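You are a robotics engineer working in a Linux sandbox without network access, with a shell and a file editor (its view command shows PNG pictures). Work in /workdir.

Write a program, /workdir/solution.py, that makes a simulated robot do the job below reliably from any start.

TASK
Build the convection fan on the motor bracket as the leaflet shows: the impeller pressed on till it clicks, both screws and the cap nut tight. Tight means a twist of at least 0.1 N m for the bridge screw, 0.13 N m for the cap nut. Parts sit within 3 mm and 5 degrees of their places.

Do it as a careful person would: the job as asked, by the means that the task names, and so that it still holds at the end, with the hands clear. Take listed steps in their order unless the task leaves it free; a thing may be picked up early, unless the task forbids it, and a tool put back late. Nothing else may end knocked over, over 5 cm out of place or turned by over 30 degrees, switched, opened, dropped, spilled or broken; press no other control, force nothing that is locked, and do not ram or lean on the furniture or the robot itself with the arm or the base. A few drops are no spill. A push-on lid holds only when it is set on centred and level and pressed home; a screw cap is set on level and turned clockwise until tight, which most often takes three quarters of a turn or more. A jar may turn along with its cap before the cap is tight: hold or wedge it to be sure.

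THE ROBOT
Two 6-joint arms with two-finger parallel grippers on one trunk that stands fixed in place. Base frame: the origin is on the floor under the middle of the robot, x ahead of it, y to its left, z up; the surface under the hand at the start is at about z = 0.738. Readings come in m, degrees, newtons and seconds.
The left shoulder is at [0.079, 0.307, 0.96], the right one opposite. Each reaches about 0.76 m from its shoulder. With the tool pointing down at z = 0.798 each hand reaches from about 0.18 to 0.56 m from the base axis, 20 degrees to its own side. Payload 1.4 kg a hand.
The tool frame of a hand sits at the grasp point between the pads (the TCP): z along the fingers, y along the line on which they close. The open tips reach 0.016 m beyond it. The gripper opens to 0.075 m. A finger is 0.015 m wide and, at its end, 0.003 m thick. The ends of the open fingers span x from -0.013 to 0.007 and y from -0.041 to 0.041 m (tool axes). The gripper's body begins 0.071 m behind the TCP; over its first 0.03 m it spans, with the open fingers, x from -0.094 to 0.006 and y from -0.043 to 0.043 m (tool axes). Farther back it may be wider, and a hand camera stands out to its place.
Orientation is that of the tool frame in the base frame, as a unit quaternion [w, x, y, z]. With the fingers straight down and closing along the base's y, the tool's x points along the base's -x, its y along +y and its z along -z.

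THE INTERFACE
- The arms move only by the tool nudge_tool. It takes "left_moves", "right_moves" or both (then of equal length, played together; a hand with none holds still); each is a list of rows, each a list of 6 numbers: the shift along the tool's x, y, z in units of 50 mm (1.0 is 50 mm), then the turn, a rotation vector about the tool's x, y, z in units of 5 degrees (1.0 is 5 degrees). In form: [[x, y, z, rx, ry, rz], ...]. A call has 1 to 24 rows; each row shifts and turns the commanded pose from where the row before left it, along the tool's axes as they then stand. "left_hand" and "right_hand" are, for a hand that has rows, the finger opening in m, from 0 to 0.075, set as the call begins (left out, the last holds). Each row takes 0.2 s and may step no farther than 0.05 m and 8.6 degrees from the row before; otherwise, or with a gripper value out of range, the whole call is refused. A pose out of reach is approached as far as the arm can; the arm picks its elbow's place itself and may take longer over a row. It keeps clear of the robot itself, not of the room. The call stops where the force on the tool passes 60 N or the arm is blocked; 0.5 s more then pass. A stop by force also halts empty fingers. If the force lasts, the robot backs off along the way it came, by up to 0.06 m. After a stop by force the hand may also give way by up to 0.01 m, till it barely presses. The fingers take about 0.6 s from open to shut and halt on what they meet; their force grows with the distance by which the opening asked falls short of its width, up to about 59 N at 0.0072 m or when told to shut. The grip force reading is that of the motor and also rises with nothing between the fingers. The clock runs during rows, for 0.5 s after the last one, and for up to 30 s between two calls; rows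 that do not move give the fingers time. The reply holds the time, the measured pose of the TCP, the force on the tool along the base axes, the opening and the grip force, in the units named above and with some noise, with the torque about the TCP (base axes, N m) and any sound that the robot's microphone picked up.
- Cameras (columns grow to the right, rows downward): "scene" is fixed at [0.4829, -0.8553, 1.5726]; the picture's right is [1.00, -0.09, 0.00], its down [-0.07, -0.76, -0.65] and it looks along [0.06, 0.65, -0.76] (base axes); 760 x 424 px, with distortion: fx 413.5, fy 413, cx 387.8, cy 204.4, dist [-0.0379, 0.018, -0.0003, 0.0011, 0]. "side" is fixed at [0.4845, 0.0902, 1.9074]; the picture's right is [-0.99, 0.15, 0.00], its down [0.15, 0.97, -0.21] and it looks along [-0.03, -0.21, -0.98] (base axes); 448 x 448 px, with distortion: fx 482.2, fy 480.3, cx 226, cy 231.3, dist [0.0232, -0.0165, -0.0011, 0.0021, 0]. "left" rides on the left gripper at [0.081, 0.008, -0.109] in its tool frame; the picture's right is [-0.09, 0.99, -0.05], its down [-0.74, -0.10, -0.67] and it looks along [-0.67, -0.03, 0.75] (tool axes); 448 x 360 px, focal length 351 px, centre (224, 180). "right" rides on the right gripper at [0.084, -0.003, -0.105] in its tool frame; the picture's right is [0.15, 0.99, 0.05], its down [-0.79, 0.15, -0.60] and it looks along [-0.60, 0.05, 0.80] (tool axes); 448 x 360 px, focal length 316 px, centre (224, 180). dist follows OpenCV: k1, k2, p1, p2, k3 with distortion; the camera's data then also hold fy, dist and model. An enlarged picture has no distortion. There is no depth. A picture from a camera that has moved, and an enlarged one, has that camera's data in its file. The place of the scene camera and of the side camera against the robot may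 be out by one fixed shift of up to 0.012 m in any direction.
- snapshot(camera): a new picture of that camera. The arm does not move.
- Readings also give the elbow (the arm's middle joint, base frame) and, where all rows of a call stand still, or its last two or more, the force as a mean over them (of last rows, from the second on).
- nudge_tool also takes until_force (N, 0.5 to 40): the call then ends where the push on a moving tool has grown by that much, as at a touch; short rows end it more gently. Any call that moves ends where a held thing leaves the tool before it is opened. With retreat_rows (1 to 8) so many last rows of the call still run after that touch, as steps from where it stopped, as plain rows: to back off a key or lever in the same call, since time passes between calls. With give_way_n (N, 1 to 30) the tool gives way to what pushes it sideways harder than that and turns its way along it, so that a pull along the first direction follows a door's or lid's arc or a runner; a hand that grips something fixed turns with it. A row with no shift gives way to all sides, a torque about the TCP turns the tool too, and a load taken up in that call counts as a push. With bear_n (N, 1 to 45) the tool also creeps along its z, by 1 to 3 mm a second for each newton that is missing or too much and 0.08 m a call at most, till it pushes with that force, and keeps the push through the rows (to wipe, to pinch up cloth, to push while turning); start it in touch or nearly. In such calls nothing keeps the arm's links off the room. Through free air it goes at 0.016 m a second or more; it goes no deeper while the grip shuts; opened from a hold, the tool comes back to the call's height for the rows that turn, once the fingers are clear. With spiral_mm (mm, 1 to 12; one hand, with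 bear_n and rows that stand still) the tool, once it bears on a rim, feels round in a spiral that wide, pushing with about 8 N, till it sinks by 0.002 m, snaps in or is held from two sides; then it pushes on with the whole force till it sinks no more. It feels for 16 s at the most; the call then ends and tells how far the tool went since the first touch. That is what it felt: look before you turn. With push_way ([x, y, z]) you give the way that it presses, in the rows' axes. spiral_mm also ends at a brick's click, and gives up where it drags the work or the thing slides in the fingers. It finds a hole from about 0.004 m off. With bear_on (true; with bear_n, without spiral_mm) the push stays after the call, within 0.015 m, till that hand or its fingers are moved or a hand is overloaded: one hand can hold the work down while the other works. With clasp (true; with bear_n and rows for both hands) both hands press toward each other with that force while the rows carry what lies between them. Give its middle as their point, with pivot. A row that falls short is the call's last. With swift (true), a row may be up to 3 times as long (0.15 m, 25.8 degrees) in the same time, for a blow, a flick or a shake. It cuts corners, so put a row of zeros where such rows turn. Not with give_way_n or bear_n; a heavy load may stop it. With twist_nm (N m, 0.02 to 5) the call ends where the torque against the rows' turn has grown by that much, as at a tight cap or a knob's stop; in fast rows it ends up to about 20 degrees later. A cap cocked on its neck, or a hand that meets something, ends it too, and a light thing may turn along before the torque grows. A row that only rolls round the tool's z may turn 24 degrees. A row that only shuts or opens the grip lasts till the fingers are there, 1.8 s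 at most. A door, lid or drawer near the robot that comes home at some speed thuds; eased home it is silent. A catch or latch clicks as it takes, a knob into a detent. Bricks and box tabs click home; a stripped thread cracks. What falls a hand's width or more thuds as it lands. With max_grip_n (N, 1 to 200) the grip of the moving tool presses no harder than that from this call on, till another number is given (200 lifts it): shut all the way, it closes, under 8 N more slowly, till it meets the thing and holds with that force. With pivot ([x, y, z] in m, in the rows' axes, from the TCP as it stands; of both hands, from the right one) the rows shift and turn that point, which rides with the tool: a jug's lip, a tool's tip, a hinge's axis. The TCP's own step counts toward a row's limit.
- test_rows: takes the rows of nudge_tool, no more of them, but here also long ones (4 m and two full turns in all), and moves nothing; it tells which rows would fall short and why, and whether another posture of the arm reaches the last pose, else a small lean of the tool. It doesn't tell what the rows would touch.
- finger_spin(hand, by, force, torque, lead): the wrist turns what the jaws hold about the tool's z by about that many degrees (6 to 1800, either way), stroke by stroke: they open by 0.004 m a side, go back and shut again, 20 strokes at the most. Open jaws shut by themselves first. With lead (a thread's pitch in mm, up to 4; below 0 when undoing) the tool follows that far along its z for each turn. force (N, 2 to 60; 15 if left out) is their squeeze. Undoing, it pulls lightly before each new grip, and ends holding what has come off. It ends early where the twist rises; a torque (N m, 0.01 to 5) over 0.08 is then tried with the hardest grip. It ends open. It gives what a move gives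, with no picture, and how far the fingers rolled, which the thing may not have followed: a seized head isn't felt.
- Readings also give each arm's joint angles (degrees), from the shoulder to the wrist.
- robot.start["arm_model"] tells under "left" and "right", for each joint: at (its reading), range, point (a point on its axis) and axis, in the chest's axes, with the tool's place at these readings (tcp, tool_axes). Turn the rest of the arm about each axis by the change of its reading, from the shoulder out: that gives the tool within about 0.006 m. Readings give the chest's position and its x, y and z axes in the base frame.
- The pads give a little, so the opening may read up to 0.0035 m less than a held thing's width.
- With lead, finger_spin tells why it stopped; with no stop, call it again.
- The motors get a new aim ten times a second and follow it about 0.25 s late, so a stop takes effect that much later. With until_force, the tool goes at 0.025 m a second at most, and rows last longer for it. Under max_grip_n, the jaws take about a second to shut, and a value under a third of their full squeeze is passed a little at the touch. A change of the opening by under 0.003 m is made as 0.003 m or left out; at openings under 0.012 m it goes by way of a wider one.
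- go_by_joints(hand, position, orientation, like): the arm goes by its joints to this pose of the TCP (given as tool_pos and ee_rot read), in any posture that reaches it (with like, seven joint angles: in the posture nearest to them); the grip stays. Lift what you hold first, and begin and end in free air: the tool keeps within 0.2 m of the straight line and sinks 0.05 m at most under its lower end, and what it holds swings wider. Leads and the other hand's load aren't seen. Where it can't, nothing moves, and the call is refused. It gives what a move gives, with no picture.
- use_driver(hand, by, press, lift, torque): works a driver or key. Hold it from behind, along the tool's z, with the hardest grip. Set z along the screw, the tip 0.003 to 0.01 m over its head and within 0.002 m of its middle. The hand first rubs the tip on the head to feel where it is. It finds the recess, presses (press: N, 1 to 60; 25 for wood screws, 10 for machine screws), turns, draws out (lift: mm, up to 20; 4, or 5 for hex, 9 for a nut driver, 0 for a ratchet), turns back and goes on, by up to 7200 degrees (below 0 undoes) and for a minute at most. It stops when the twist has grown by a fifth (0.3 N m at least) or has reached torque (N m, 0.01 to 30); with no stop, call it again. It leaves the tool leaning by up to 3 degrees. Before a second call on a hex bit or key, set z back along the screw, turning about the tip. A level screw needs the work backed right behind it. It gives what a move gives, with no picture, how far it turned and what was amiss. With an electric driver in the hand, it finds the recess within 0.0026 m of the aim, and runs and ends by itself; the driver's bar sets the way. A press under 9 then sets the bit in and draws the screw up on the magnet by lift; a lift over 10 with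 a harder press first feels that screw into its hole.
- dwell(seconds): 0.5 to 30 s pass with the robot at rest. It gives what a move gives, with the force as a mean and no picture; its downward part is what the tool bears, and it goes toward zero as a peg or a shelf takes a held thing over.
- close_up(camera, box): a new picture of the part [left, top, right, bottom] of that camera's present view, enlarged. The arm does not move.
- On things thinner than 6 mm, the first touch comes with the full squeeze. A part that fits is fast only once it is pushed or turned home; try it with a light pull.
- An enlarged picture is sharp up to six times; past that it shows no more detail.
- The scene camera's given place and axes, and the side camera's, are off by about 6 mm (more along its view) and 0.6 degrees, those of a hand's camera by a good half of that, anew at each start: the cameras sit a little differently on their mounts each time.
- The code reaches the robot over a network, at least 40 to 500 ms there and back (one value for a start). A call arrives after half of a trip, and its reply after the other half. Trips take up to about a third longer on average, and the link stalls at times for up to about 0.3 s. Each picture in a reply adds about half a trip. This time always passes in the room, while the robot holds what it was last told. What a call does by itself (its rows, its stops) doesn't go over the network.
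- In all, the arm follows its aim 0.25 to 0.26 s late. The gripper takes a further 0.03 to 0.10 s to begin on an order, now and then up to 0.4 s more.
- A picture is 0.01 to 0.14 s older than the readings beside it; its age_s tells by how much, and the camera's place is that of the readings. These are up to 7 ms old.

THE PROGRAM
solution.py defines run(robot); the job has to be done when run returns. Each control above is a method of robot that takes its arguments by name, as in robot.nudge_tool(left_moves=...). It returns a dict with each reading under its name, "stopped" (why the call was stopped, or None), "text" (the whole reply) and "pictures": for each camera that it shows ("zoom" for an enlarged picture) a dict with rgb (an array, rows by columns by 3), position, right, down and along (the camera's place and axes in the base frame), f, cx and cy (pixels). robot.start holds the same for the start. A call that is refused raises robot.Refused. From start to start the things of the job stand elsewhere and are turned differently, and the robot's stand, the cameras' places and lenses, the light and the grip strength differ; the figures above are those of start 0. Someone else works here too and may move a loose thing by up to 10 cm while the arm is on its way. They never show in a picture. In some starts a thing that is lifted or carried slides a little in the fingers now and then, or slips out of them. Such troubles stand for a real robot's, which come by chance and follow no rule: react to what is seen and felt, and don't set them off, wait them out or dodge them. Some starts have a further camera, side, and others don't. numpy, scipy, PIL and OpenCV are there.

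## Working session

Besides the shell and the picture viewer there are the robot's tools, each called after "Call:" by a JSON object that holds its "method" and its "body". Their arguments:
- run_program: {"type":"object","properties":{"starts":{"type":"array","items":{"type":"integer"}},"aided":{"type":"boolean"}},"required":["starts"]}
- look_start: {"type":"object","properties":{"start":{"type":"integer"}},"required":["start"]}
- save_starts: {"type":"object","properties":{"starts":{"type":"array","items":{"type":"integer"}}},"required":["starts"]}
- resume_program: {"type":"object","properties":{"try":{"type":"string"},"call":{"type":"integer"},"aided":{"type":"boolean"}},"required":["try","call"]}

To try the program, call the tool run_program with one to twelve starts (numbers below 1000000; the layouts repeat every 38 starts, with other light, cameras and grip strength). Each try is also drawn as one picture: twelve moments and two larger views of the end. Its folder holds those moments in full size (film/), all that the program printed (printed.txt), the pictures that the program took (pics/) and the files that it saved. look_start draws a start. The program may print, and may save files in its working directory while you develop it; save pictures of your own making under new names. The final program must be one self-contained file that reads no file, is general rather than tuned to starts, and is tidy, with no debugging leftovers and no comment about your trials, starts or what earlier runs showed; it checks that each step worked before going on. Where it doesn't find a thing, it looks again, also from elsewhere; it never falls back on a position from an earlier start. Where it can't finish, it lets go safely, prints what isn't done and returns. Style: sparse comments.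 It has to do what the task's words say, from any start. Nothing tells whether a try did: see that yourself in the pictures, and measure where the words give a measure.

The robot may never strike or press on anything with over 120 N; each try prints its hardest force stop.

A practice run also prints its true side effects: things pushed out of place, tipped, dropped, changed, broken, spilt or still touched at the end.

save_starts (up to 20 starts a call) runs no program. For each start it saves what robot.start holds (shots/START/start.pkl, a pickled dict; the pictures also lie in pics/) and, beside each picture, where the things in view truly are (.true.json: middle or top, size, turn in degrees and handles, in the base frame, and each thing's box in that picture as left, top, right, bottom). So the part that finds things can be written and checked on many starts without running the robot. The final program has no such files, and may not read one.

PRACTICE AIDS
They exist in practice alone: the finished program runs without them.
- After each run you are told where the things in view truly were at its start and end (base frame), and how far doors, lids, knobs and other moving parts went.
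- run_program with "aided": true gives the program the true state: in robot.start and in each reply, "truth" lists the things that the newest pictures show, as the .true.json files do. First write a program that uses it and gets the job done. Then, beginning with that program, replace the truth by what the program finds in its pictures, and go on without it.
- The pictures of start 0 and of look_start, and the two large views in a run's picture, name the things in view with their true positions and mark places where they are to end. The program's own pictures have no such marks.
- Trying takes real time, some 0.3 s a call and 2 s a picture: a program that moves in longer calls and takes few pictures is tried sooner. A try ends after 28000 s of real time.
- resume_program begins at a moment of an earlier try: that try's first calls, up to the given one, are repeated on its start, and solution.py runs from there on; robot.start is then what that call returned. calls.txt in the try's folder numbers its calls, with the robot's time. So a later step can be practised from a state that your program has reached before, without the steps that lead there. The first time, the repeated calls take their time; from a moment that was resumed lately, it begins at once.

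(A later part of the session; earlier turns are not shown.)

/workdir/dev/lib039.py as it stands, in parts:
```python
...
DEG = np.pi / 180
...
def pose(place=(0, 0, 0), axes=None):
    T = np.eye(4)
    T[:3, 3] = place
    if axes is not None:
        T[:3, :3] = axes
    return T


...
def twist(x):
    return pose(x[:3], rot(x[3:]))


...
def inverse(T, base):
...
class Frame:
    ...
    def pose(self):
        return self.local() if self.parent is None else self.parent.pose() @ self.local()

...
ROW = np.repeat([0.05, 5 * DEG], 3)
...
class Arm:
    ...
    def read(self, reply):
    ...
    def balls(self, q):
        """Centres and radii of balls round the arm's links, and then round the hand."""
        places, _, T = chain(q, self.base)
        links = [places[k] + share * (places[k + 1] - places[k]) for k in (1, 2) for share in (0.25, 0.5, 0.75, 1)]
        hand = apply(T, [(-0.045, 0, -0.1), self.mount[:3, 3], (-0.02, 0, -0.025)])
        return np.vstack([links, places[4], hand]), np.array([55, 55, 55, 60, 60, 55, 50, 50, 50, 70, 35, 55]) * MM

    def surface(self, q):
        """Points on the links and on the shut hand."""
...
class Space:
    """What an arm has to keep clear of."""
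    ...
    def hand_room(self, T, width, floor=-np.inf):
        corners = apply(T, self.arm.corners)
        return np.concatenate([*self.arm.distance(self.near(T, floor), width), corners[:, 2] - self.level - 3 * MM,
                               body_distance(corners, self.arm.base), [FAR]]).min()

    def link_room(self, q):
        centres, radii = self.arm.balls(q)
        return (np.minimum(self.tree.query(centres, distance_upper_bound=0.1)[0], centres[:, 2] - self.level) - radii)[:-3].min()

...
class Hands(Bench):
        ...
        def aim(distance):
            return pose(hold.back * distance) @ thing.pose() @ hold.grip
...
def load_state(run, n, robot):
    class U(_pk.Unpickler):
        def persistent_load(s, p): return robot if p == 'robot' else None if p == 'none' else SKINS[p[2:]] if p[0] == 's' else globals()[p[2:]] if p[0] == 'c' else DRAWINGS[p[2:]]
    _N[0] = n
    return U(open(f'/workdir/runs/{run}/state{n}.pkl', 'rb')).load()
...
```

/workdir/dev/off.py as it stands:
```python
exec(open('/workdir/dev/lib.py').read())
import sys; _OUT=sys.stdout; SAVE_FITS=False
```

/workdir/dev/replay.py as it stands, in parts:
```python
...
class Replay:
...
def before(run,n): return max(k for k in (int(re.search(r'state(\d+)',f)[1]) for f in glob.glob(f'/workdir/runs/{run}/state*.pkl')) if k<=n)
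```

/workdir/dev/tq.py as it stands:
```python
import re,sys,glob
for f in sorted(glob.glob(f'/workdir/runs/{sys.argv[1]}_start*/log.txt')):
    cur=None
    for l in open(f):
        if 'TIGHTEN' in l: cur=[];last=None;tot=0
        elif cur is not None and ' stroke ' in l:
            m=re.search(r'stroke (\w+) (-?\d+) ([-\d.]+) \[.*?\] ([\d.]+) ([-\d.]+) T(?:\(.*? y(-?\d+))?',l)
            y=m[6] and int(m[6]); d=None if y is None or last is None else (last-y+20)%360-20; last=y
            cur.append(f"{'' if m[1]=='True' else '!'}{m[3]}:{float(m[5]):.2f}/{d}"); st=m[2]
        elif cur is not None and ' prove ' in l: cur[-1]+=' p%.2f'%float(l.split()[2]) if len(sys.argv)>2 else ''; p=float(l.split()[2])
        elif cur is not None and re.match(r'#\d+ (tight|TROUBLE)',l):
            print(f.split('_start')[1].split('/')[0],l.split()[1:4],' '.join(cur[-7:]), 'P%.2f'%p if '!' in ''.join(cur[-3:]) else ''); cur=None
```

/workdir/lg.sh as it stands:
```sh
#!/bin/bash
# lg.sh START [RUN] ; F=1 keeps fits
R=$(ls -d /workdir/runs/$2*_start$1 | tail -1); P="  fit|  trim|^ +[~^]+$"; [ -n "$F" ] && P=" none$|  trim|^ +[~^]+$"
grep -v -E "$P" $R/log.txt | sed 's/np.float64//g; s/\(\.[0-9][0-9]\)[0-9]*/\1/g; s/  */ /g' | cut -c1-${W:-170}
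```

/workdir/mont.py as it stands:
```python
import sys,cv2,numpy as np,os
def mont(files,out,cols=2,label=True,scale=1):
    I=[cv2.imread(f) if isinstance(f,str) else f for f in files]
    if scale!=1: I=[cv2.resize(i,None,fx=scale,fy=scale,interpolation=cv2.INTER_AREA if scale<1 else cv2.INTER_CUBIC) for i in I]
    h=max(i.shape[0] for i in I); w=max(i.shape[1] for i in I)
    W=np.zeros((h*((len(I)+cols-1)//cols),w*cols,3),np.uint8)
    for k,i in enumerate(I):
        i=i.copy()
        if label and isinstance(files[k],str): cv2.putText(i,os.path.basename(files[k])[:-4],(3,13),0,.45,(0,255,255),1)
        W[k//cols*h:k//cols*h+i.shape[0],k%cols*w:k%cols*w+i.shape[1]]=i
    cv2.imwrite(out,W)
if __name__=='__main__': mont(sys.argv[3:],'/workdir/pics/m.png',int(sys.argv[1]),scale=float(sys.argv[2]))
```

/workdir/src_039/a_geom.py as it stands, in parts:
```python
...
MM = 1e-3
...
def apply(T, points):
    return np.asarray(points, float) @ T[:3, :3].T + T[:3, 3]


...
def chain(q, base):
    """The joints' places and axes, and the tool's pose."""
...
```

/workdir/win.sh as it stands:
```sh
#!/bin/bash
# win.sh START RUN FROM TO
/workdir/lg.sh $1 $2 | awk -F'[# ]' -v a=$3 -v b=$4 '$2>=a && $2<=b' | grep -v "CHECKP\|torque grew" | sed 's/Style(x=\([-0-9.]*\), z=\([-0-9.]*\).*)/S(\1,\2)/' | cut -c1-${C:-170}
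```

```bash
cd /workdir && cat > /tmp/t6.py <<'E'
exec(open('/workdir/dev/replay.py').read())
s,a,b=map(int,sys.argv[1:4]); side=sys.argv[4]; run=f'039_start{s}'
R=Replay(run,b); B=load_state(run,before(run,a),R); arm=next(x for x in B.arms if x.side==side); aim=None
for n in range(a-30,b+1):
    _,name,kw,r=R.C[n]
    if name=='go_by_joints' and kw['hand']==side: aim=pose(kw['position'],Rotation.from_quat(np.roll(kw['orientation'],-1)).as_matrix())
    elif side+'_moves' in kw and aim is not None:
        for row in kw[side+'_moves']: aim=aim@twist(np.array(row)*ROW)
    else: continue
    arm.read(r)
    if n>=a: print(n,name[:5],'cmd',inverse(aim,arm.base)/DEG,'lead',(inverse(aim,arm.base)-arm.q)/DEG,r[side+'_wrist_torque'])
E
python3 /tmp/t6.py 6 731 756 right
```

```text
731 go_by cmd [ 34.67  47.7  -14.88  53.63  -1.72  -6.8 ] lead [-0.11 -0.25  0.   -0.11 -0.11 -1.27] [-0.13, 0.05, -0.05]
732 nudge cmd [ 34.8   47.65 -15.01  53.69  -1.55  -5.55] lead [-0.02 -0.26 -0.11 -0.06  0.06 -0.09] [-0.02, -0.01, -0.04]
733 nudge cmd [  39.47   34.35    7.61   42.99   -0.63 -104.03] lead [-0.55 -1.19  0.8  -0.88  0.34 -2.8 ] [0.0, 0.02, -0.03]
734 nudge cmd [ 34.22  49.48 -15.3   53.45  -2.27  -3.67] lead [-0.49  1.82 -0.9   0.55 -0.49  3.15] [-0.24, 0.29, 0.11]
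735 nudge cmd [ 34.73  47.37 -14.52  52.86  -1.72  -6.85] lead [-0.13 -0.24 -0.02 -0.   -0.05 -1.13] [0.01, 0.02, -0.04]
736 nudge cmd [  39.28   34.35    7.61   42.99   -1.55 -104.03] lead [-0.22 -1.41  1.21 -0.83 -0.24 -2.9 ] [-0.01, 0.02, -0.02]
737 nudge cmd [ 34.22  49.48 -15.3   53.45  -2.27  -3.67] lead [-0.39  1.73 -0.98  0.15 -0.35  3.74] [-0.21, 0.23, 0.23]
738 nudge cmd [ 34.62  47.45 -14.44  53.26  -1.86  -7.44] lead [-0.03 -0.21  0.07 -0.16  0.03 -1.14] [-0.02, -0.03, -0.04]
739 nudge cmd [  39.47   34.35    7.61   42.99   -0.63 -104.03] lead [-0.29 -1.63  1.61 -1.14  0.47 -2.52] [0.06, -0.02, -0.03]
740 nudge cmd [ 34.22  49.48 -15.3   53.45  -2.27  -3.67] lead [-0.42  1.58 -0.68  0.17 -0.32  3.89] [-0.2, 0.21, 0.27]
741 nudge cmd [ 34.66  47.61 -14.74  53.24  -1.89  -7.59] lead [-0.1  -0.21  0.08 -0.25  0.7  -1.31] [0.0, 0.0, -0.03]
742 nudge cmd [  39.31   34.35    7.61   42.99   -0.63 -104.03] lead [-0.04 -1.44  1.08 -0.74 -0.74 -2.65] [0.02, 0.04, -0.05]
743 nudge cmd [ 34.22  49.48 -15.3   53.45  -2.27  -3.67] lead [-0.29  1.59 -0.99 -1.07 -0.52  2.91] [0.0, 0.19, 0.05]
744 go_by cmd [ 34.52  47.6  -14.44  54.47  -1.69  -6.61] lead [-0.05 -0.26  0.09 -0.24 -0.02 -1.32] [-0.07, -0.01, -0.05]
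745 nudge cmd [ 34.59  47.56 -14.65  54.67  -1.6   -5.31] lead [ 0.11 -0.14 -0.1  -0.08  0.1   0.07] [0.01, 0.02, -0.01]
746 nudge cmd [  39.47   34.44    7.61   42.99   -1.55 -104.03] lead [-0.51 -1.26  1.12 -1.   -0.35 -3.06] [0.02, 0.04, -0.05]
747 nudge cmd [ 34.22  49.48 -15.3   53.45  -2.27  -3.67] lead [-0.33  1.3  -0.1  -0.16 -0.57  1.63] [-0.01, 0.0, 0.04]
748 nudge cmd [ 34.57  47.89 -15.32  53.56  -1.64  -5.33] lead [-0.02 -0.24  0.06 -0.15 -0.06 -0.55] [-0.02, 0.0, -0.01]
749 nudge cmd [  39.47   34.35    7.61   42.99   -1.55 -104.03] lead [-0.81 -1.39  1.51 -1.84  1.34 -2.72] [0.03, 0.03, 0.0]
750 nudge cmd [ 34.22  49.48 -15.3   53.45  -0.64  -3.67] lead [-0.58  1.82 -0.76  2.06  1.07  3.22] [-0.04, 0.13, 0.16]
751 nudge cmd [ 34.82  47.36 -14.66  51.34  -1.66  -6.91] lead [-0.03 -0.39  0.27 -0.47  0.29 -1.21] [-0.01, 0.0, -0.02]
752 nudge cmd [  39.47   34.35    7.61   42.99   -0.43 -104.03] lead [-0.96 -1.41  1.25 -1.39  1.59 -2.72] [-0.05, 0.06, -0.06]
753 nudge cmd [ 34.22  49.48 -15.3   53.45  -0.64  -3.67] lead [-0.19  1.57 -0.87 -0.28  0.74  4.33] [0.28, 0.14, 0.37]
754 nudge cmd [ 34.42  47.62 -14.56  53.68  -1.33  -8.03] lead [ 0.1  -0.22 -0.04 -0.15  0.03 -0.64] [-0.01, 0.02, 0.0]
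755 nudge cmd [  39.47   34.35    7.61   42.99   -1.35 -104.03] lead [-0.81 -1.26  1.16 -2.4   1.63 -1.61] [-0.01, 0.02, -0.02]
756 nudge cmd [ 34.22  49.48 -15.3   53.45  -0.64  -3.67] lead [-0.38  1.51 -0.58  0.66  0.15  2.48] [-0.01, 0.01, 0.03]
```

```bash
cd /workdir && ls runs/039_start13/film; grep -E "^(567|575|591|599|614|621|636|644) " runs/039_start13/calls.txt; cat > /tmp/t7.py <<'E'
exec(open('/workdir/dev/replay.py').read())
for s,ns in [(13,(575,599,621,644)),(6,(742,749,776,777,792,807,823))]:
    run=f'039_start{s}'; R=Replay(run); B=load_state(run,before(run,ns[0]),R); L,Rr=B.arms
    for n in ns:
        r=R.C[n][3]
        if 'left_joint angles' not in r: continue
        L.read(r); Rr.read(r)
        (a,ra),(b,rb)=L.balls(L.q),Rr.balls(Rr.q)
        D=norm(a[:,None]-b,axis=2)-ra[:,None]-rb; i,j=np.unravel_index(D.argmin(),D.shape)
        Rr.busy=True; sp=Space(B,L); sp.points=Rr.surface(Rr.q); sp.tree=cKDTree(sp.points)
        D2=D[:9,:9]
        print(s,n,'balls',i,j,round(D.min()/MM),'links',np.unravel_index(D2.argmin(),D2.shape),round(D2.min()/MM),'hand',sp.hand_room(L.pose(),0)/MM,'link',sp.link_room(L.q)/MM,L.q/DEG,Rr.q/DEG,[l[-60:] for l in r['text'].split('\n') if 'meet' in l or 'leant' in l])
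E
python3 /tmp/t7.py | cut -c1-330; sed -n '/^def chain/,/^def forward/p' src/a_geom.py; grep -n "^LINKS\|^JOINTS\|^AXES\|^POINTS\|^TOOL\|^PLACES" -A2 src/a_geom.py; python3 mont.py 2 1 runs/039_start6/film/10*.png runs/039_start13/film/10*.png
```

```text
00_0s.png
01_32s.png
02_63s.png
03_94s.png
04_168s.png
05_252s.png
06_382s.png
07_529s.png
08_727s.png
09_850s.png
10_992s.png
11_1048s.png
567 894.6 s nudge_tool
575 909.9 s nudge_tool
591 942.3 s nudge_tool
599 952.5 s nudge_tool
614 985.0 s snapshot
621 993.9 s go_by_joints
636 1024.0 s snapshot
644 1039.2 s nudge_tool
13 575 balls 11 11 -14 links (np.int64(8), np.int64(8)) 75 hand 18.89971732535682 link 29.126140385236045 [ -33.52   24.76   73.13  -45.56  -15.4  -108.9 ] [ 54.92  61.41 -42.86  71.54  -1.73 -37.91] ['rm would meet the other arm; short by 0.0 m and 8.0 degrees)']
13 599 balls 11 11 -13 links (np.int64(8), np.int64(8)) 76 hand 16.613818793219036 link 28.761417408824666 [ -33.24   24.97   73.07  -45.89  -15.14 -108.45] [ 54.75  62.11 -44.08  73.2   -1.92 -35.15] ['rm would meet the other arm; short by 0.0 m and 5.0 degrees)']
13 621 balls 11 11 -6 links (np.int64(8), np.int64(8)) 101 hand 25.0 link 102.6046694203953 [ -33.13   24.8    72.42  -45.    -14.79 -107.91] [ 50.98  65.72 -50.57  76.83  -2.47   4.  ] []
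13 644 balls 11 11 -15 links (np.int64(8), np.int64(8)) 72 hand 15.265001078352089 link 25.671659449548798 [ -32.92   24.61   72.1   -44.2   -14.78 -107.7 ] [ 54.8   61.48 -43.01  72.31  -1.99 -35.34] ['rm would meet the other arm; short by 0.0 m and 5.0 degrees)']
6 742 balls 11 11 -11 links (np.int64(8), np.int64(8)) 67 hand 21.04457222709677 link 31.884354106390816 [-61.52  41.86  30.06 -15.83 -20.8   58.97] [  39.35   35.79    6.54   43.72    0.11 -101.38] []
6 749 balls 11 11 -18 links (np.int64(7), np.int64(8)) 62 hand 21.081661591644483 link 23.384714518729908 [-61.5   41.86  30.05 -15.83 -20.78  58.98] [  40.28   35.74    6.11   44.82   -2.89 -101.3 ] []
6 776 balls 9 11 2 links (np.int64(8), np.int64(8)) 105 hand 25.0 link 40.857110701584 [-39.54  39.11  39.99 -28.7    7.18 -85.49] [ 37.96  38.5   -9.22  57.36  -2.02 -48.22] ['the left forearm leant on something, up to 9 N']
6 777 balls 9 11 -3 links (np.int64(8), np.int64(8)) 97 hand 25.0 link 35.79261678971181 [-39.52  39.11  39.98 -28.68   7.23 -85.5 ] [ 37.97  39.3   -7.9   55.37  -1.92 -48.18] [' would meet the other arm; short by 0.006 m and 0.0 degrees)', 'the left forearm leant on something, up to 5 N']
6 792 balls 9 11 -1 links (np.int64(8), np.int64(8)) 102 hand 25.0 link 38.75186940348643 [-39.87  39.14  40.18 -29.22   6.91 -85.79] [ 37.94  38.62  -8.62  56.17  -2.32 -48.27] [' would meet the other arm; short by 0.004 m and 0.0 degrees)', 'the left forearm leant on something, up to 9 N']
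6 807 balls 9 11 -4 links (np.int64(8), np.int64(8)) 96 hand 25.0 link 36.01432040149039 [-39.82  38.97  40.3  -29.02   6.77 -85.54] [ 38.08  39.64  -8.25  55.6   -2.1  -47.9 ] [' would meet the other arm; short by 0.003 m and 0.0 degrees)', 'the left forearm leant on something, up to 6 N']
6 823 balls 9 11 -5 links (np.int64(8), np.int64(8)) 96 hand 25.0 link 34.742125214702185 [-39.74  39.32  39.98 -29.49   6.88 -85.41] [ 37.94  39.26  -7.72  55.5   -2.39 -48.56] [' would meet the other arm; short by 0.006 m and 0.0 degrees)', 'the left forearm leant on something, up to 8 N']
def chain(q, base):
    """The joints' places and axes, and the tool's pose."""
    p, R, places, axes = base, np.eye(3), [], []
    for axis, link, angle in zip(JOINT_AXES, LINKS, q):
        places.append(p)
        axes.append(R @ axis)
        R = R @ rot(axis * angle)
        p = p + R @ link
    return np.array(places), np.array(axes), pose(p, R @ FLANGE)


def forward(q, base):
90:LINKS = np.array([[0.02, 0, 0], [0, 0, 0.264], [0.245, 0, 0.06], [0.074, 0, 0], [0, 0, 0], [0.1663, 0, -0.044]])
91-FLANGE = np.array([[0, 0, 1], [0, 1, 0], [-1, 0, 0]], float)
92-LOWEST = np.array([-100, -60, -63, -85, -84, -115]) * DEG
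```

View /workdir/pics/m.png

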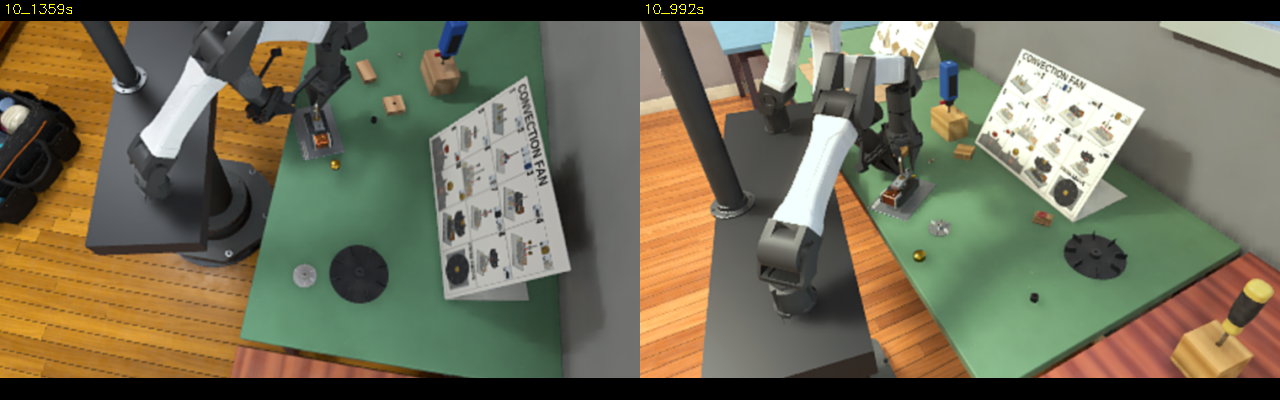

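```bash
cd /workdir && cat > /tmp/t8.py <<'E'
exec(open('/workdir/dev/replay.py').read())
for s,ns in [(13,(575,599,644)),(6,(739,742,749,755,776,777,823))]:
    run=f'039_start{s}'; R=Replay(run); B=load_state(run,before(run,ns[0]),R)
    for n in ns:
        r=R.C[n][3]
        for a in B.arms: a.read(r)
        out=[]
        for a in B.arms:
            places,axes,T=chain(a.q,a.base); x=(places[4]-places[3])/.074; z=axes[4]; F=pose(places[4],np.column_stack([x,np.cross(z,x),z]))
            P=a.partner.surface(a.partner.q); p=apply(inv(F),P); k=norm(p,axis=1).argmin()
            o=[a.side,np.round(z,1),np.round(p[k]/MM),'in partner tool',np.round(apply(inv(a.partner.pose()),P[k])/MM)]
            for h in (.06,-.06): o.append(round(norm(p-[0,0,h],axis=1).min()/MM))
            out+=o+['|']
        print(s,n,*out)
E
python3 /tmp/t8.py | cut -c1-330; grep -n "JOINT_AXES =" src/a_geom.py; python3 - <<'E'
import cv2
a=cv2.imread('/workdir/runs/039_start13/film/10_992s.png'); b=cv2.imread('/workdir/runs/039_start6/film/10_1359s.png'); print(a.shape)
h,w=a.shape[:2]
A=cv2.resize(a[:int(h*.6),int(w*.2):int(w*.55)],(640,620),interpolation=cv2.INTER_CUBIC); B=cv2.resize(b[:int(h*.5),int(w*.3):int(w*.6)],(640,620),interpolation=cv2.INTER_CUBIC)
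import numpy as np
cv2.imwrite('/workdir/pics/m.png',(255*(np.hstack([A,B])/255)**.6).astype('uint8'))
E
```

```text
13 575 left [-0.7  0.4 -0.6] [ 47. -15. -62.] in partner tool [-94.  45. -72.] 131 37 | right [-0.6 -0.8  0. ] [  72. -103.   13.] in partner tool [ -17.  -43. -172.] 127 140 |
13 599 left [-0.7  0.4 -0.6] [ 47. -15. -61.] in partner tool [-94.  45. -72.] 130 37 | right [-0.6 -0.8  0. ] [  72. -104.   12.] in partner tool [ -18.  -44. -171.] 128 140 |
13 644 left [-0.7  0.4 -0.6] [ 44. -13. -58.] in partner tool [-94.  45. -72.] 125 33 | right [-0.6 -0.8  0. ] [  72. -100.   10.] in partner tool [ -19.  -44. -172.] 127 136 |
6 739 left [-0.4  0.7 -0.6] [ 30. -56. -47.] in partner tool [-94.  45. -72.] 123 57 | right [-0.8 -0.6 -0.1] [ 60. -75.  68.] in partner tool [ -26.   51. -176.] 92 155 |
6 742 left [-0.4  0.7 -0.6] [ 31. -55. -52.] in partner tool [-94.  45. -76.] 126 58 | right [-0.8 -0.6 -0.1] [ 59. -78.  67.] in partner tool [ -26.   51. -176.] 93 156 |
6 749 left [-0.4  0.7 -0.6] [ 29. -52. -43.] in partner tool [-94.  45. -68.] 119 53 | right [-0.8 -0.6 -0.1] [ 62. -72.  66.] in partner tool [ -26.   51. -176.] 91 151 |
6 755 left [-0.4  0.7 -0.6] [ 29. -48. -45.] in partner tool [-94.  45. -68.] 119 50 | right [-0.8 -0.6 -0. ] [ 62. -72.  63.] in partner tool [ -26.   51. -176.] 91 150 |
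6 776 left [-0.6  0.5 -0.6] [ 11.  23. -87.] in partner tool [-94.  45. -68.] 149 38 | right [-0.8 -0.6 -0.1] [ 119. -102.   -9.] in partner tool [ -51.  -51. -164.] 165 164 |
6 777 left [-0.6  0.5 -0.6] [ 20.  24. -80.] in partner tool [-94.  45. -68.] 143 37 | right [-0.8 -0.6 -0.1] [ 107. -102.  -10.] in partner tool [ -51.  -51. -164.] 157 156 |
6 823 left [-0.6  0.5 -0.6] [ 20.  23. -79.] in partner tool [-94.  45. -68.] 143 36 | right [-0.8 -0.6 -0.1] [ 107. -101.  -10.] in partner tool [ -49.  -51. -163.] 157 156 |
89:JOINT_AXES = np.array([[0, 0, 1], [0, 1, 0], [0, 1, 0], [0, 1, 0], [0, 0, -1], [1, 0, 0]], float)
(400, 640, 3)
```

View /workdir/pics/m.png

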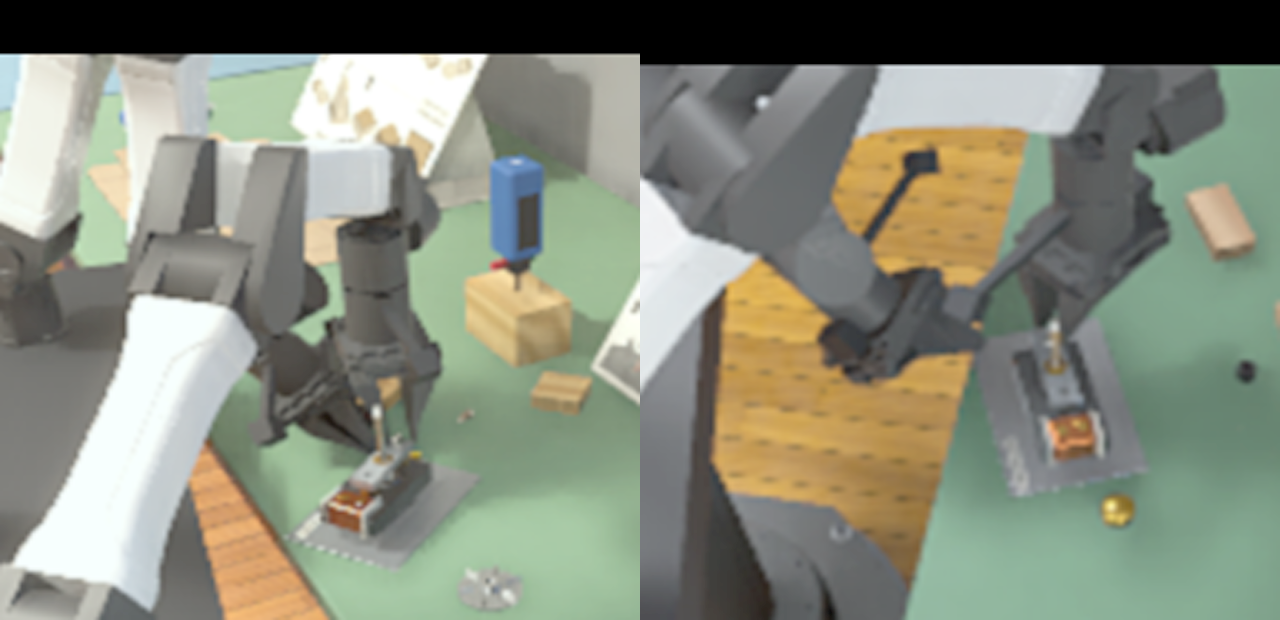

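```bash
cd /workdir && ./win.sh 18 039 1015 1045 | grep stroke | cut -c1-90;  python3 /tmp/t6.py 18 1019 1046 right | awk '$0 ~ /nudge/' | grep -E "lead \[.* [12345]\.[0-9]+ ?\] \[" | cut -c1-160; ./win.sh 18 039 1070 1130 | grep -E "stroke|TIGHT|tight" | cut -c1-90; for s in 2 3 4 8 9 16 18; do grep -a -E "^#[0-9]+ (stroke False|prove)" runs/039_start$s/log.txt | awk '{ if ($2=="prove") printf "%.2f ", $3; else printf "[stop %s %s] ", $4, $5 } END {print ""}'; done
```

```text
#1016 stroke True 88 3.67 [22.45 2.3 65.02] 9.4 0.05 T(25,-1,52 y30 t0) 72.0 [([380, -134,
#1019 stroke True 88 3.92 [22.79 2.35 65.03] 9.4 0.05 T(25,-1,52 y-65 t0) 72.0 [([380, -13
#1023 stroke True 87 4.16 [21.82 2.53 64.83] 9.4 0.04 T(25,-1,52 y-160 t0) 72.0 [([380, -1
#1026 stroke True 88 4.41 [22.51 2.2 64.79] 9.4 0.05 T(25,-1,52 y105 t0) 72.0 [([380, -134
#1029 stroke True 88 4.65 [23.34 1.94 64.71] 9.4 0.06 T(25,-1,51 y12 t0) 72.0 [([380, -134
#1032 stroke True 87 4.89 [22.52 1.73 64.75] 9.4 0.16 T(25,-1,51 y-73 t0) 72.0 [([380, -13
#1036 stroke True 88 5.13 [24.64 0.84 65.23] 9.1 0.05 T(25,-1,51 y-120 t0) 72.0 [([380, -1
#1039 stroke True 87 5.38 [24.32 1.11 65.34] 9.1 0.0 T(25,-1,51 y-122 t0) 72.0 [([380, -13
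#1042 stroke True 88 5.62 [24.05 1.46 65.43] 9.1 0.02 T(25,-1,51 y-122 t0) 72.0 [([380, -1
#1045 stroke True 88 5.86 [23.7 1.32 65.27] 9.1 0.04 T(25,-1,51 y-123 t0) 72.0 [([380, -13
1019 nudge cmd [ 18.47  22.19  23.15  42.04   1.72 108.05] lead [ 0.09 -1.16  0.78 -0.37  0.62  2.98] [0.0, -0.05, 0.05]
1023 nudge cmd [ 18.47  22.19  23.15  42.04   1.72 108.05] lead [ 0.04 -1.18  0.72 -0.22  0.83  3.14] [-0.01, -0.1, 0.04]
1026 nudge cmd [ 18.47  22.19  23.15  42.04   1.05 108.05] lead [ 0.11 -1.    0.43  0.01  0.29  2.86] [-0.06, -0.04, 0.05]
1029 nudge cmd [ 18.47  22.19  23.15  42.04   1.05 108.05] lead [ 0.29 -1.26  0.81 -0.4   0.34  3.37] [-0.02, -0.08, 0.06]
1032 nudge cmd [ 18.47  22.19  23.15  42.04   1.05 108.05] lead [ 0.13 -1.18  0.72 -0.3   0.04  3.73] [-0.02, -0.01, 0.16]
1036 nudge cmd [ 18.47  22.19  23.15  42.04   0.18 108.05] lead [ 0.51 -1.2   0.89 -0.84 -0.54  3.04] [-0.04, 0.0, 0.05]
1039 nudge cmd [ 18.47  22.19  23.15  42.04   0.18 108.05] lead [ 0.58 -1.36  1.11 -0.98 -0.33  3.48] [-0.01, -0.04, 0.0]
1042 nudge cmd [ 18.47  22.19  23.15  42.04   0.18 108.05] lead [ 0.57 -1.34  1.08 -0.92 -0.22  3.25] [-0.02, -0.03, 0.02]
1045 nudge cmd [ 18.47  22.19  23.15  42.04   1.05 108.05] lead [ 0.36 -1.32  1.07 -0.95  0.14  3.04] [0.0, -0.03, 0.04]
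#1080 TIGHTEN right 0.27 -95.72
#1088 stroke True 88 7.57 [24.72 0.35 65.42] 9.0 0.07 T(25,-1,51 y-128 t0) 72.0 [([380, -1
#1091 stroke True 88 7.81 [24.99 -0.13 65.52] 9.0 0.02 T(25,-1,51 y-128 t0) 72.0 [([380, -
#1094 stroke True 88 8.05 [24.42 0.57 65.51] 9.0 0.06 T(25,-1,51 y-129 t0) 72.0 [([380, -1
#1097 stroke True 89 8.3 [25.31 0.06 65.5 ] 9.0 0.04 T(25,-1,51 y-130 t0) 72.0 [([380, -13
#1101 stroke True 88 8.55 [24.73 0.44 65.33] 9.1 0.08 T(25,-1,51 y-130 t0) 72.0 [([380, -1
#1104 stroke True 88 8.79 [25.16 -0.06 65.42] 9.1 0.07 T(25,-1,51 y-131 t0) 72.0 [([380, -
#1107 stroke True 87 9.03 [24.34 0.42 65.4 ] 9.1 0.12 T(25,-1,51 y-132 t0) 72.0 [([380, -1
#1111 tight True False [26.03 -0.35 51.25] T(25,-1,51 y-132 t0)
[stop 174 5.67] 0.26 
[stop 167 5.68] 0.21 
[stop 164 5.62] 0.19 0.21 
[stop 183 5.72] 0.22 
[stop 190 0.53] 0.02 -0.01 -0.00 0.03 -0.01 0.01 0.02 -0.01 -0.01 -0.02 -0.03 0.01 [stop 196 1.07] 0.02 0.02 0.01 0.02 -0.01 0.04 0.01 0.02 0.01 0.01 0.02 0.04 [stop 197 1.61] 0.01 0.03 0.02 0.04 0.01 -0.00 -0.01 0.02 0.02 0.01 0.01 0.04 [stop 197 2.15] 0.02 0.00 0.01 0.01 0.01 0.02 0.00 -0.03 0.02 0.01 0.00 0.00 [stop 192 2.68] 0.01 0.01 -0.01 -0.03 -0.01 0.05 0.02 0.06 0.00 -0.02 0.01 0.01 [stop 192 3.21] -0.01 0.04 0.01 0.01 0.00 0.00 0.00 -0.01 -0.01 0.01 0.00 0.02 [stop 194 3.74] 0.03 0.01 0.01 0.02 0.00 0.03 0.02 -0.03 0.01 0.02 0.01 0.01 [stop 194 4.28] 0.00 0.02 0.01 0.03 0.03 0.02 0.02 0.00 0.02 0.02 0.01 -0.01 [stop 159 4.71] 0.23 
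[stop 174 5.69] 0.18 0.23 
[stop 148 5.57] 0.13 0.14 0.18 0.17 0.22 
```

```bash
cd /workdir && python3 dev/tq.py 039 | cut -c1-220
```

```text
13 ['TROUBLE', 'the', 'right']  
13 ['TROUBLE', 'the', 'right']  
13 ['TROUBLE', 'the', 'right']  
13 ['TROUBLE', 'the', 'right']  
16 ['tight', 'True', 'True'] 4.06:0.08/79 4.27:0.03/79 4.47:0.10/80 4.67:0.12/74 4.87:0.25/72 5.07:0.12/15 5.28:0.15/3 
16 ['tight', 'True', 'True'] 3.81:0.07/86 4.03:0.02/88 4.26:0.08/88 4.48:0.07/86 4.7:0.09/86 4.93:0.26/66 5.15:0.24/39 
16 ['tight', 'True', 'True'] 2.89:0.06/222 3.47:0.04/222 4.05:0.03/221 4.63:0.04/223 5.21:0.00/223 !5.69:0.01/188 5.69:-0.02/-4 P0.23
18 ['tight', 'True', 'True'] 3.98:0.03/None 4.18:0.11/None 4.38:0.08/None 4.58:0.14/None 4.77:0.19/None 4.97:0.11/None 5.17:0.17/None 
18 ['tight', 'True', 'False'] 5.86:0.04/1 6.11:0.02/1 6.35:0.02/1 6.59:-0.01/0 6.84:0.05/1 7.08:0.02/0 7.32:0.03/1 
18 ['tight', 'True', 'False'] 7.57:0.07/None 7.81:0.02/0 8.05:0.06/1 8.3:0.04/1 8.55:0.08/0 8.79:0.07/1 9.03:0.12/1 
18 ['tight', 'True', 'True'] 2.86:0.00/None 3.44:0.07/None 4.01:0.02/None 4.58:0.01/None 5.16:0.03/None !5.57:0.01/None 5.56:-0.02/None P0.22
19 ['tight', 'True', 'True'] 4.01:0.06/79 4.21:0.06/79 4.41:0.04/78 4.61:0.06/79 4.81:0.17/66 5.01:0.21/41 5.21:0.20/13 
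19 ['TROUBLE', 'the', 'fingers'] 0.9:0.03/119 1.19:0.05/120 1.49:0.05/119 1.79:0.03/119 2.09:0.02/117 2.38:0.03/118 !2.42:-0.01/9 P0.22
19 ['TROUBLE', 'the', 'fingers'] 2.71:0.04/None !2.76:-0.03/1 P0.22
19 ['TROUBLE', 'the', 'fingers'] 3.05:0.05/None !3.09:0.02/-1 P0.22
19 ['TROUBLE', 'the', 'fingers'] 3.39:0.03/None 3.69:0.06/117 !3.73:0.01/9 P0.22
2 ['tight', 'True', 'True'] 3.81:0.07/79 4.01:0.09/79 4.21:0.05/80 4.42:0.02/78 4.62:0.11/78 4.82:0.25/76 5.01:0.35/38 
2 ['TROUBLE', 'the', 'fingers'] 4.06:0.04/88 4.28:0.04/86 4.51:0.02/87 4.73:0.08/86 4.96:0.14/84 5.18:0.20/69 5.4:0.11/1 
2 ['tight', 'True', 'True'] 5.63:0.07/None 5.85:0.22/1 6.07:0.23/0 
2 ['tight', 'True', 'True'] 2.88:0.09/222 3.46:0.06/223 4.03:0.05/223 4.61:0.03/223 5.18:0.02/221 !5.67:0.00/190 5.66:-0.03/-6 P0.26
3 ['tight', 'True', 'True'] 4.29:0.03/78 4.5:0.03/78 4.7:0.12/73 4.9:0.20/55 5.1:0.20/30 5.31:0.04/22 5.51:0.16/68 
3 ['tight', 'True', 'True'] 4.46:-0.02/88 4.68:0.13/86 4.9:0.29/78 5.12:0.08/22 5.34:0.10/0 5.56:0.10/1 5.78:0.16/0 
3 ['tight', 'True', 'True'] 2.89:0.04/223 3.47:0.03/224 4.05:0.02/223 4.63:0.01/225 5.21:0.03/222 !5.68:0.01/182 5.67:-0.06/-6 P0.21
4 ['tight', 'True', 'True'] 3.82:0.09/80 4.02:0.06/79 4.22:0.03/79 4.42:0.07/79 4.62:0.15/79 4.82:0.18/69 5.02:0.38/36 
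4 ['tight', 'True', 'True'] 3.81:0.02/89 4.03:0.06/87 4.26:0.08/87 4.48:0.09/87 4.7:0.12/87 4.92:0.22/72 5.14:0.14/36 
4 ['tight', 'True', 'True'] 2.87:0.02/223 3.44:0.00/223 4.02:0.01/223 4.59:0.06/223 5.17:0.05/223 !5.62:0.04/180 5.62:-0.03/-3 P0.21
5 ['TROUBLE', 'the', 'fingers'] 3.1:0.09/86 3.32:0.06/86 3.54:0.12/86 3.76:0.25/85 3.97:0.54/78 4.19:0.50/74 4.41:0.01/339 
5 ['TROUBLE', 'the', 'screw']  
6 ['TROUBLE', 'the', 'fingers'] 3.67:0.23/102 3.94:0.27/101 4.2:0.05/102 4.46:0.04/104 4.73:0.16/100 4.99:0.37/100 5.25:0.03/2 
6 ['TROUBLE', 'the', 'right']  
6 ['TROUBLE', 'the', 'right']  
6 ['TROUBLE', 'the', 'right']  
6 ['TROUBLE', 'the', 'right']  
7 ['tight', 'True', 'True'] 3.63:0.08/88 3.85:0.06/87 4.08:0.06/88 4.31:0.06/87 4.53:0.11/86 4.75:0.18/82 4.98:0.24/61 
7 ['tight', 'True', 'True'] 3.84:0.03/78 4.04:0.10/79 4.24:0.07/79 4.44:0.06/79 4.64:0.14/77 4.84:0.23/72 5.04:0.25/39 
8 ['tight', 'True', 'True'] 3.67:0.05/96 3.91:0.03/95 4.16:0.05/94 4.4:0.04/94 4.65:0.09/88 4.89:0.20/88 5.13:0.22/30 
8 ['tight', 'True', 'True'] 4.21:-0.01/71 4.39:0.07/70 4.58:0.06/70 4.76:0.07/66 4.94:0.16/40 5.12:0.22/42 5.31:0.19/1 
8 ['tight', 'True', 'True'] 2.89:0.03/223 3.47:0.04/222 4.05:0.08/222 4.63:0.02/224 5.21:0.07/222 !5.72:0.04/182 5.71:0.03/-1 P0.22
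9 ['tight', 'True', 'True'] 3.86:0.09/79 4.06:0.07/79 4.27:0.04/78 4.47:0.09/79 4.67:0.11/77 4.87:0.24/76 5.07:0.44/60 
9 ['tight', 'True', 'True'] 3.83:0.10/86 4.05:0.12/87 4.27:0.05/88 4.5:0.06/88 4.73:0.10/85 4.95:0.27/86 5.17:0.33/46 
9 ['tight', 'True', 'True'] 3.2:0.01/0 !3.74:0.09/254 3.74:-0.01/0 !4.28:-0.07/254 4.27:0.03/0 !4.71:0.06/217 4.71:-0.04/-6 P0.23
```

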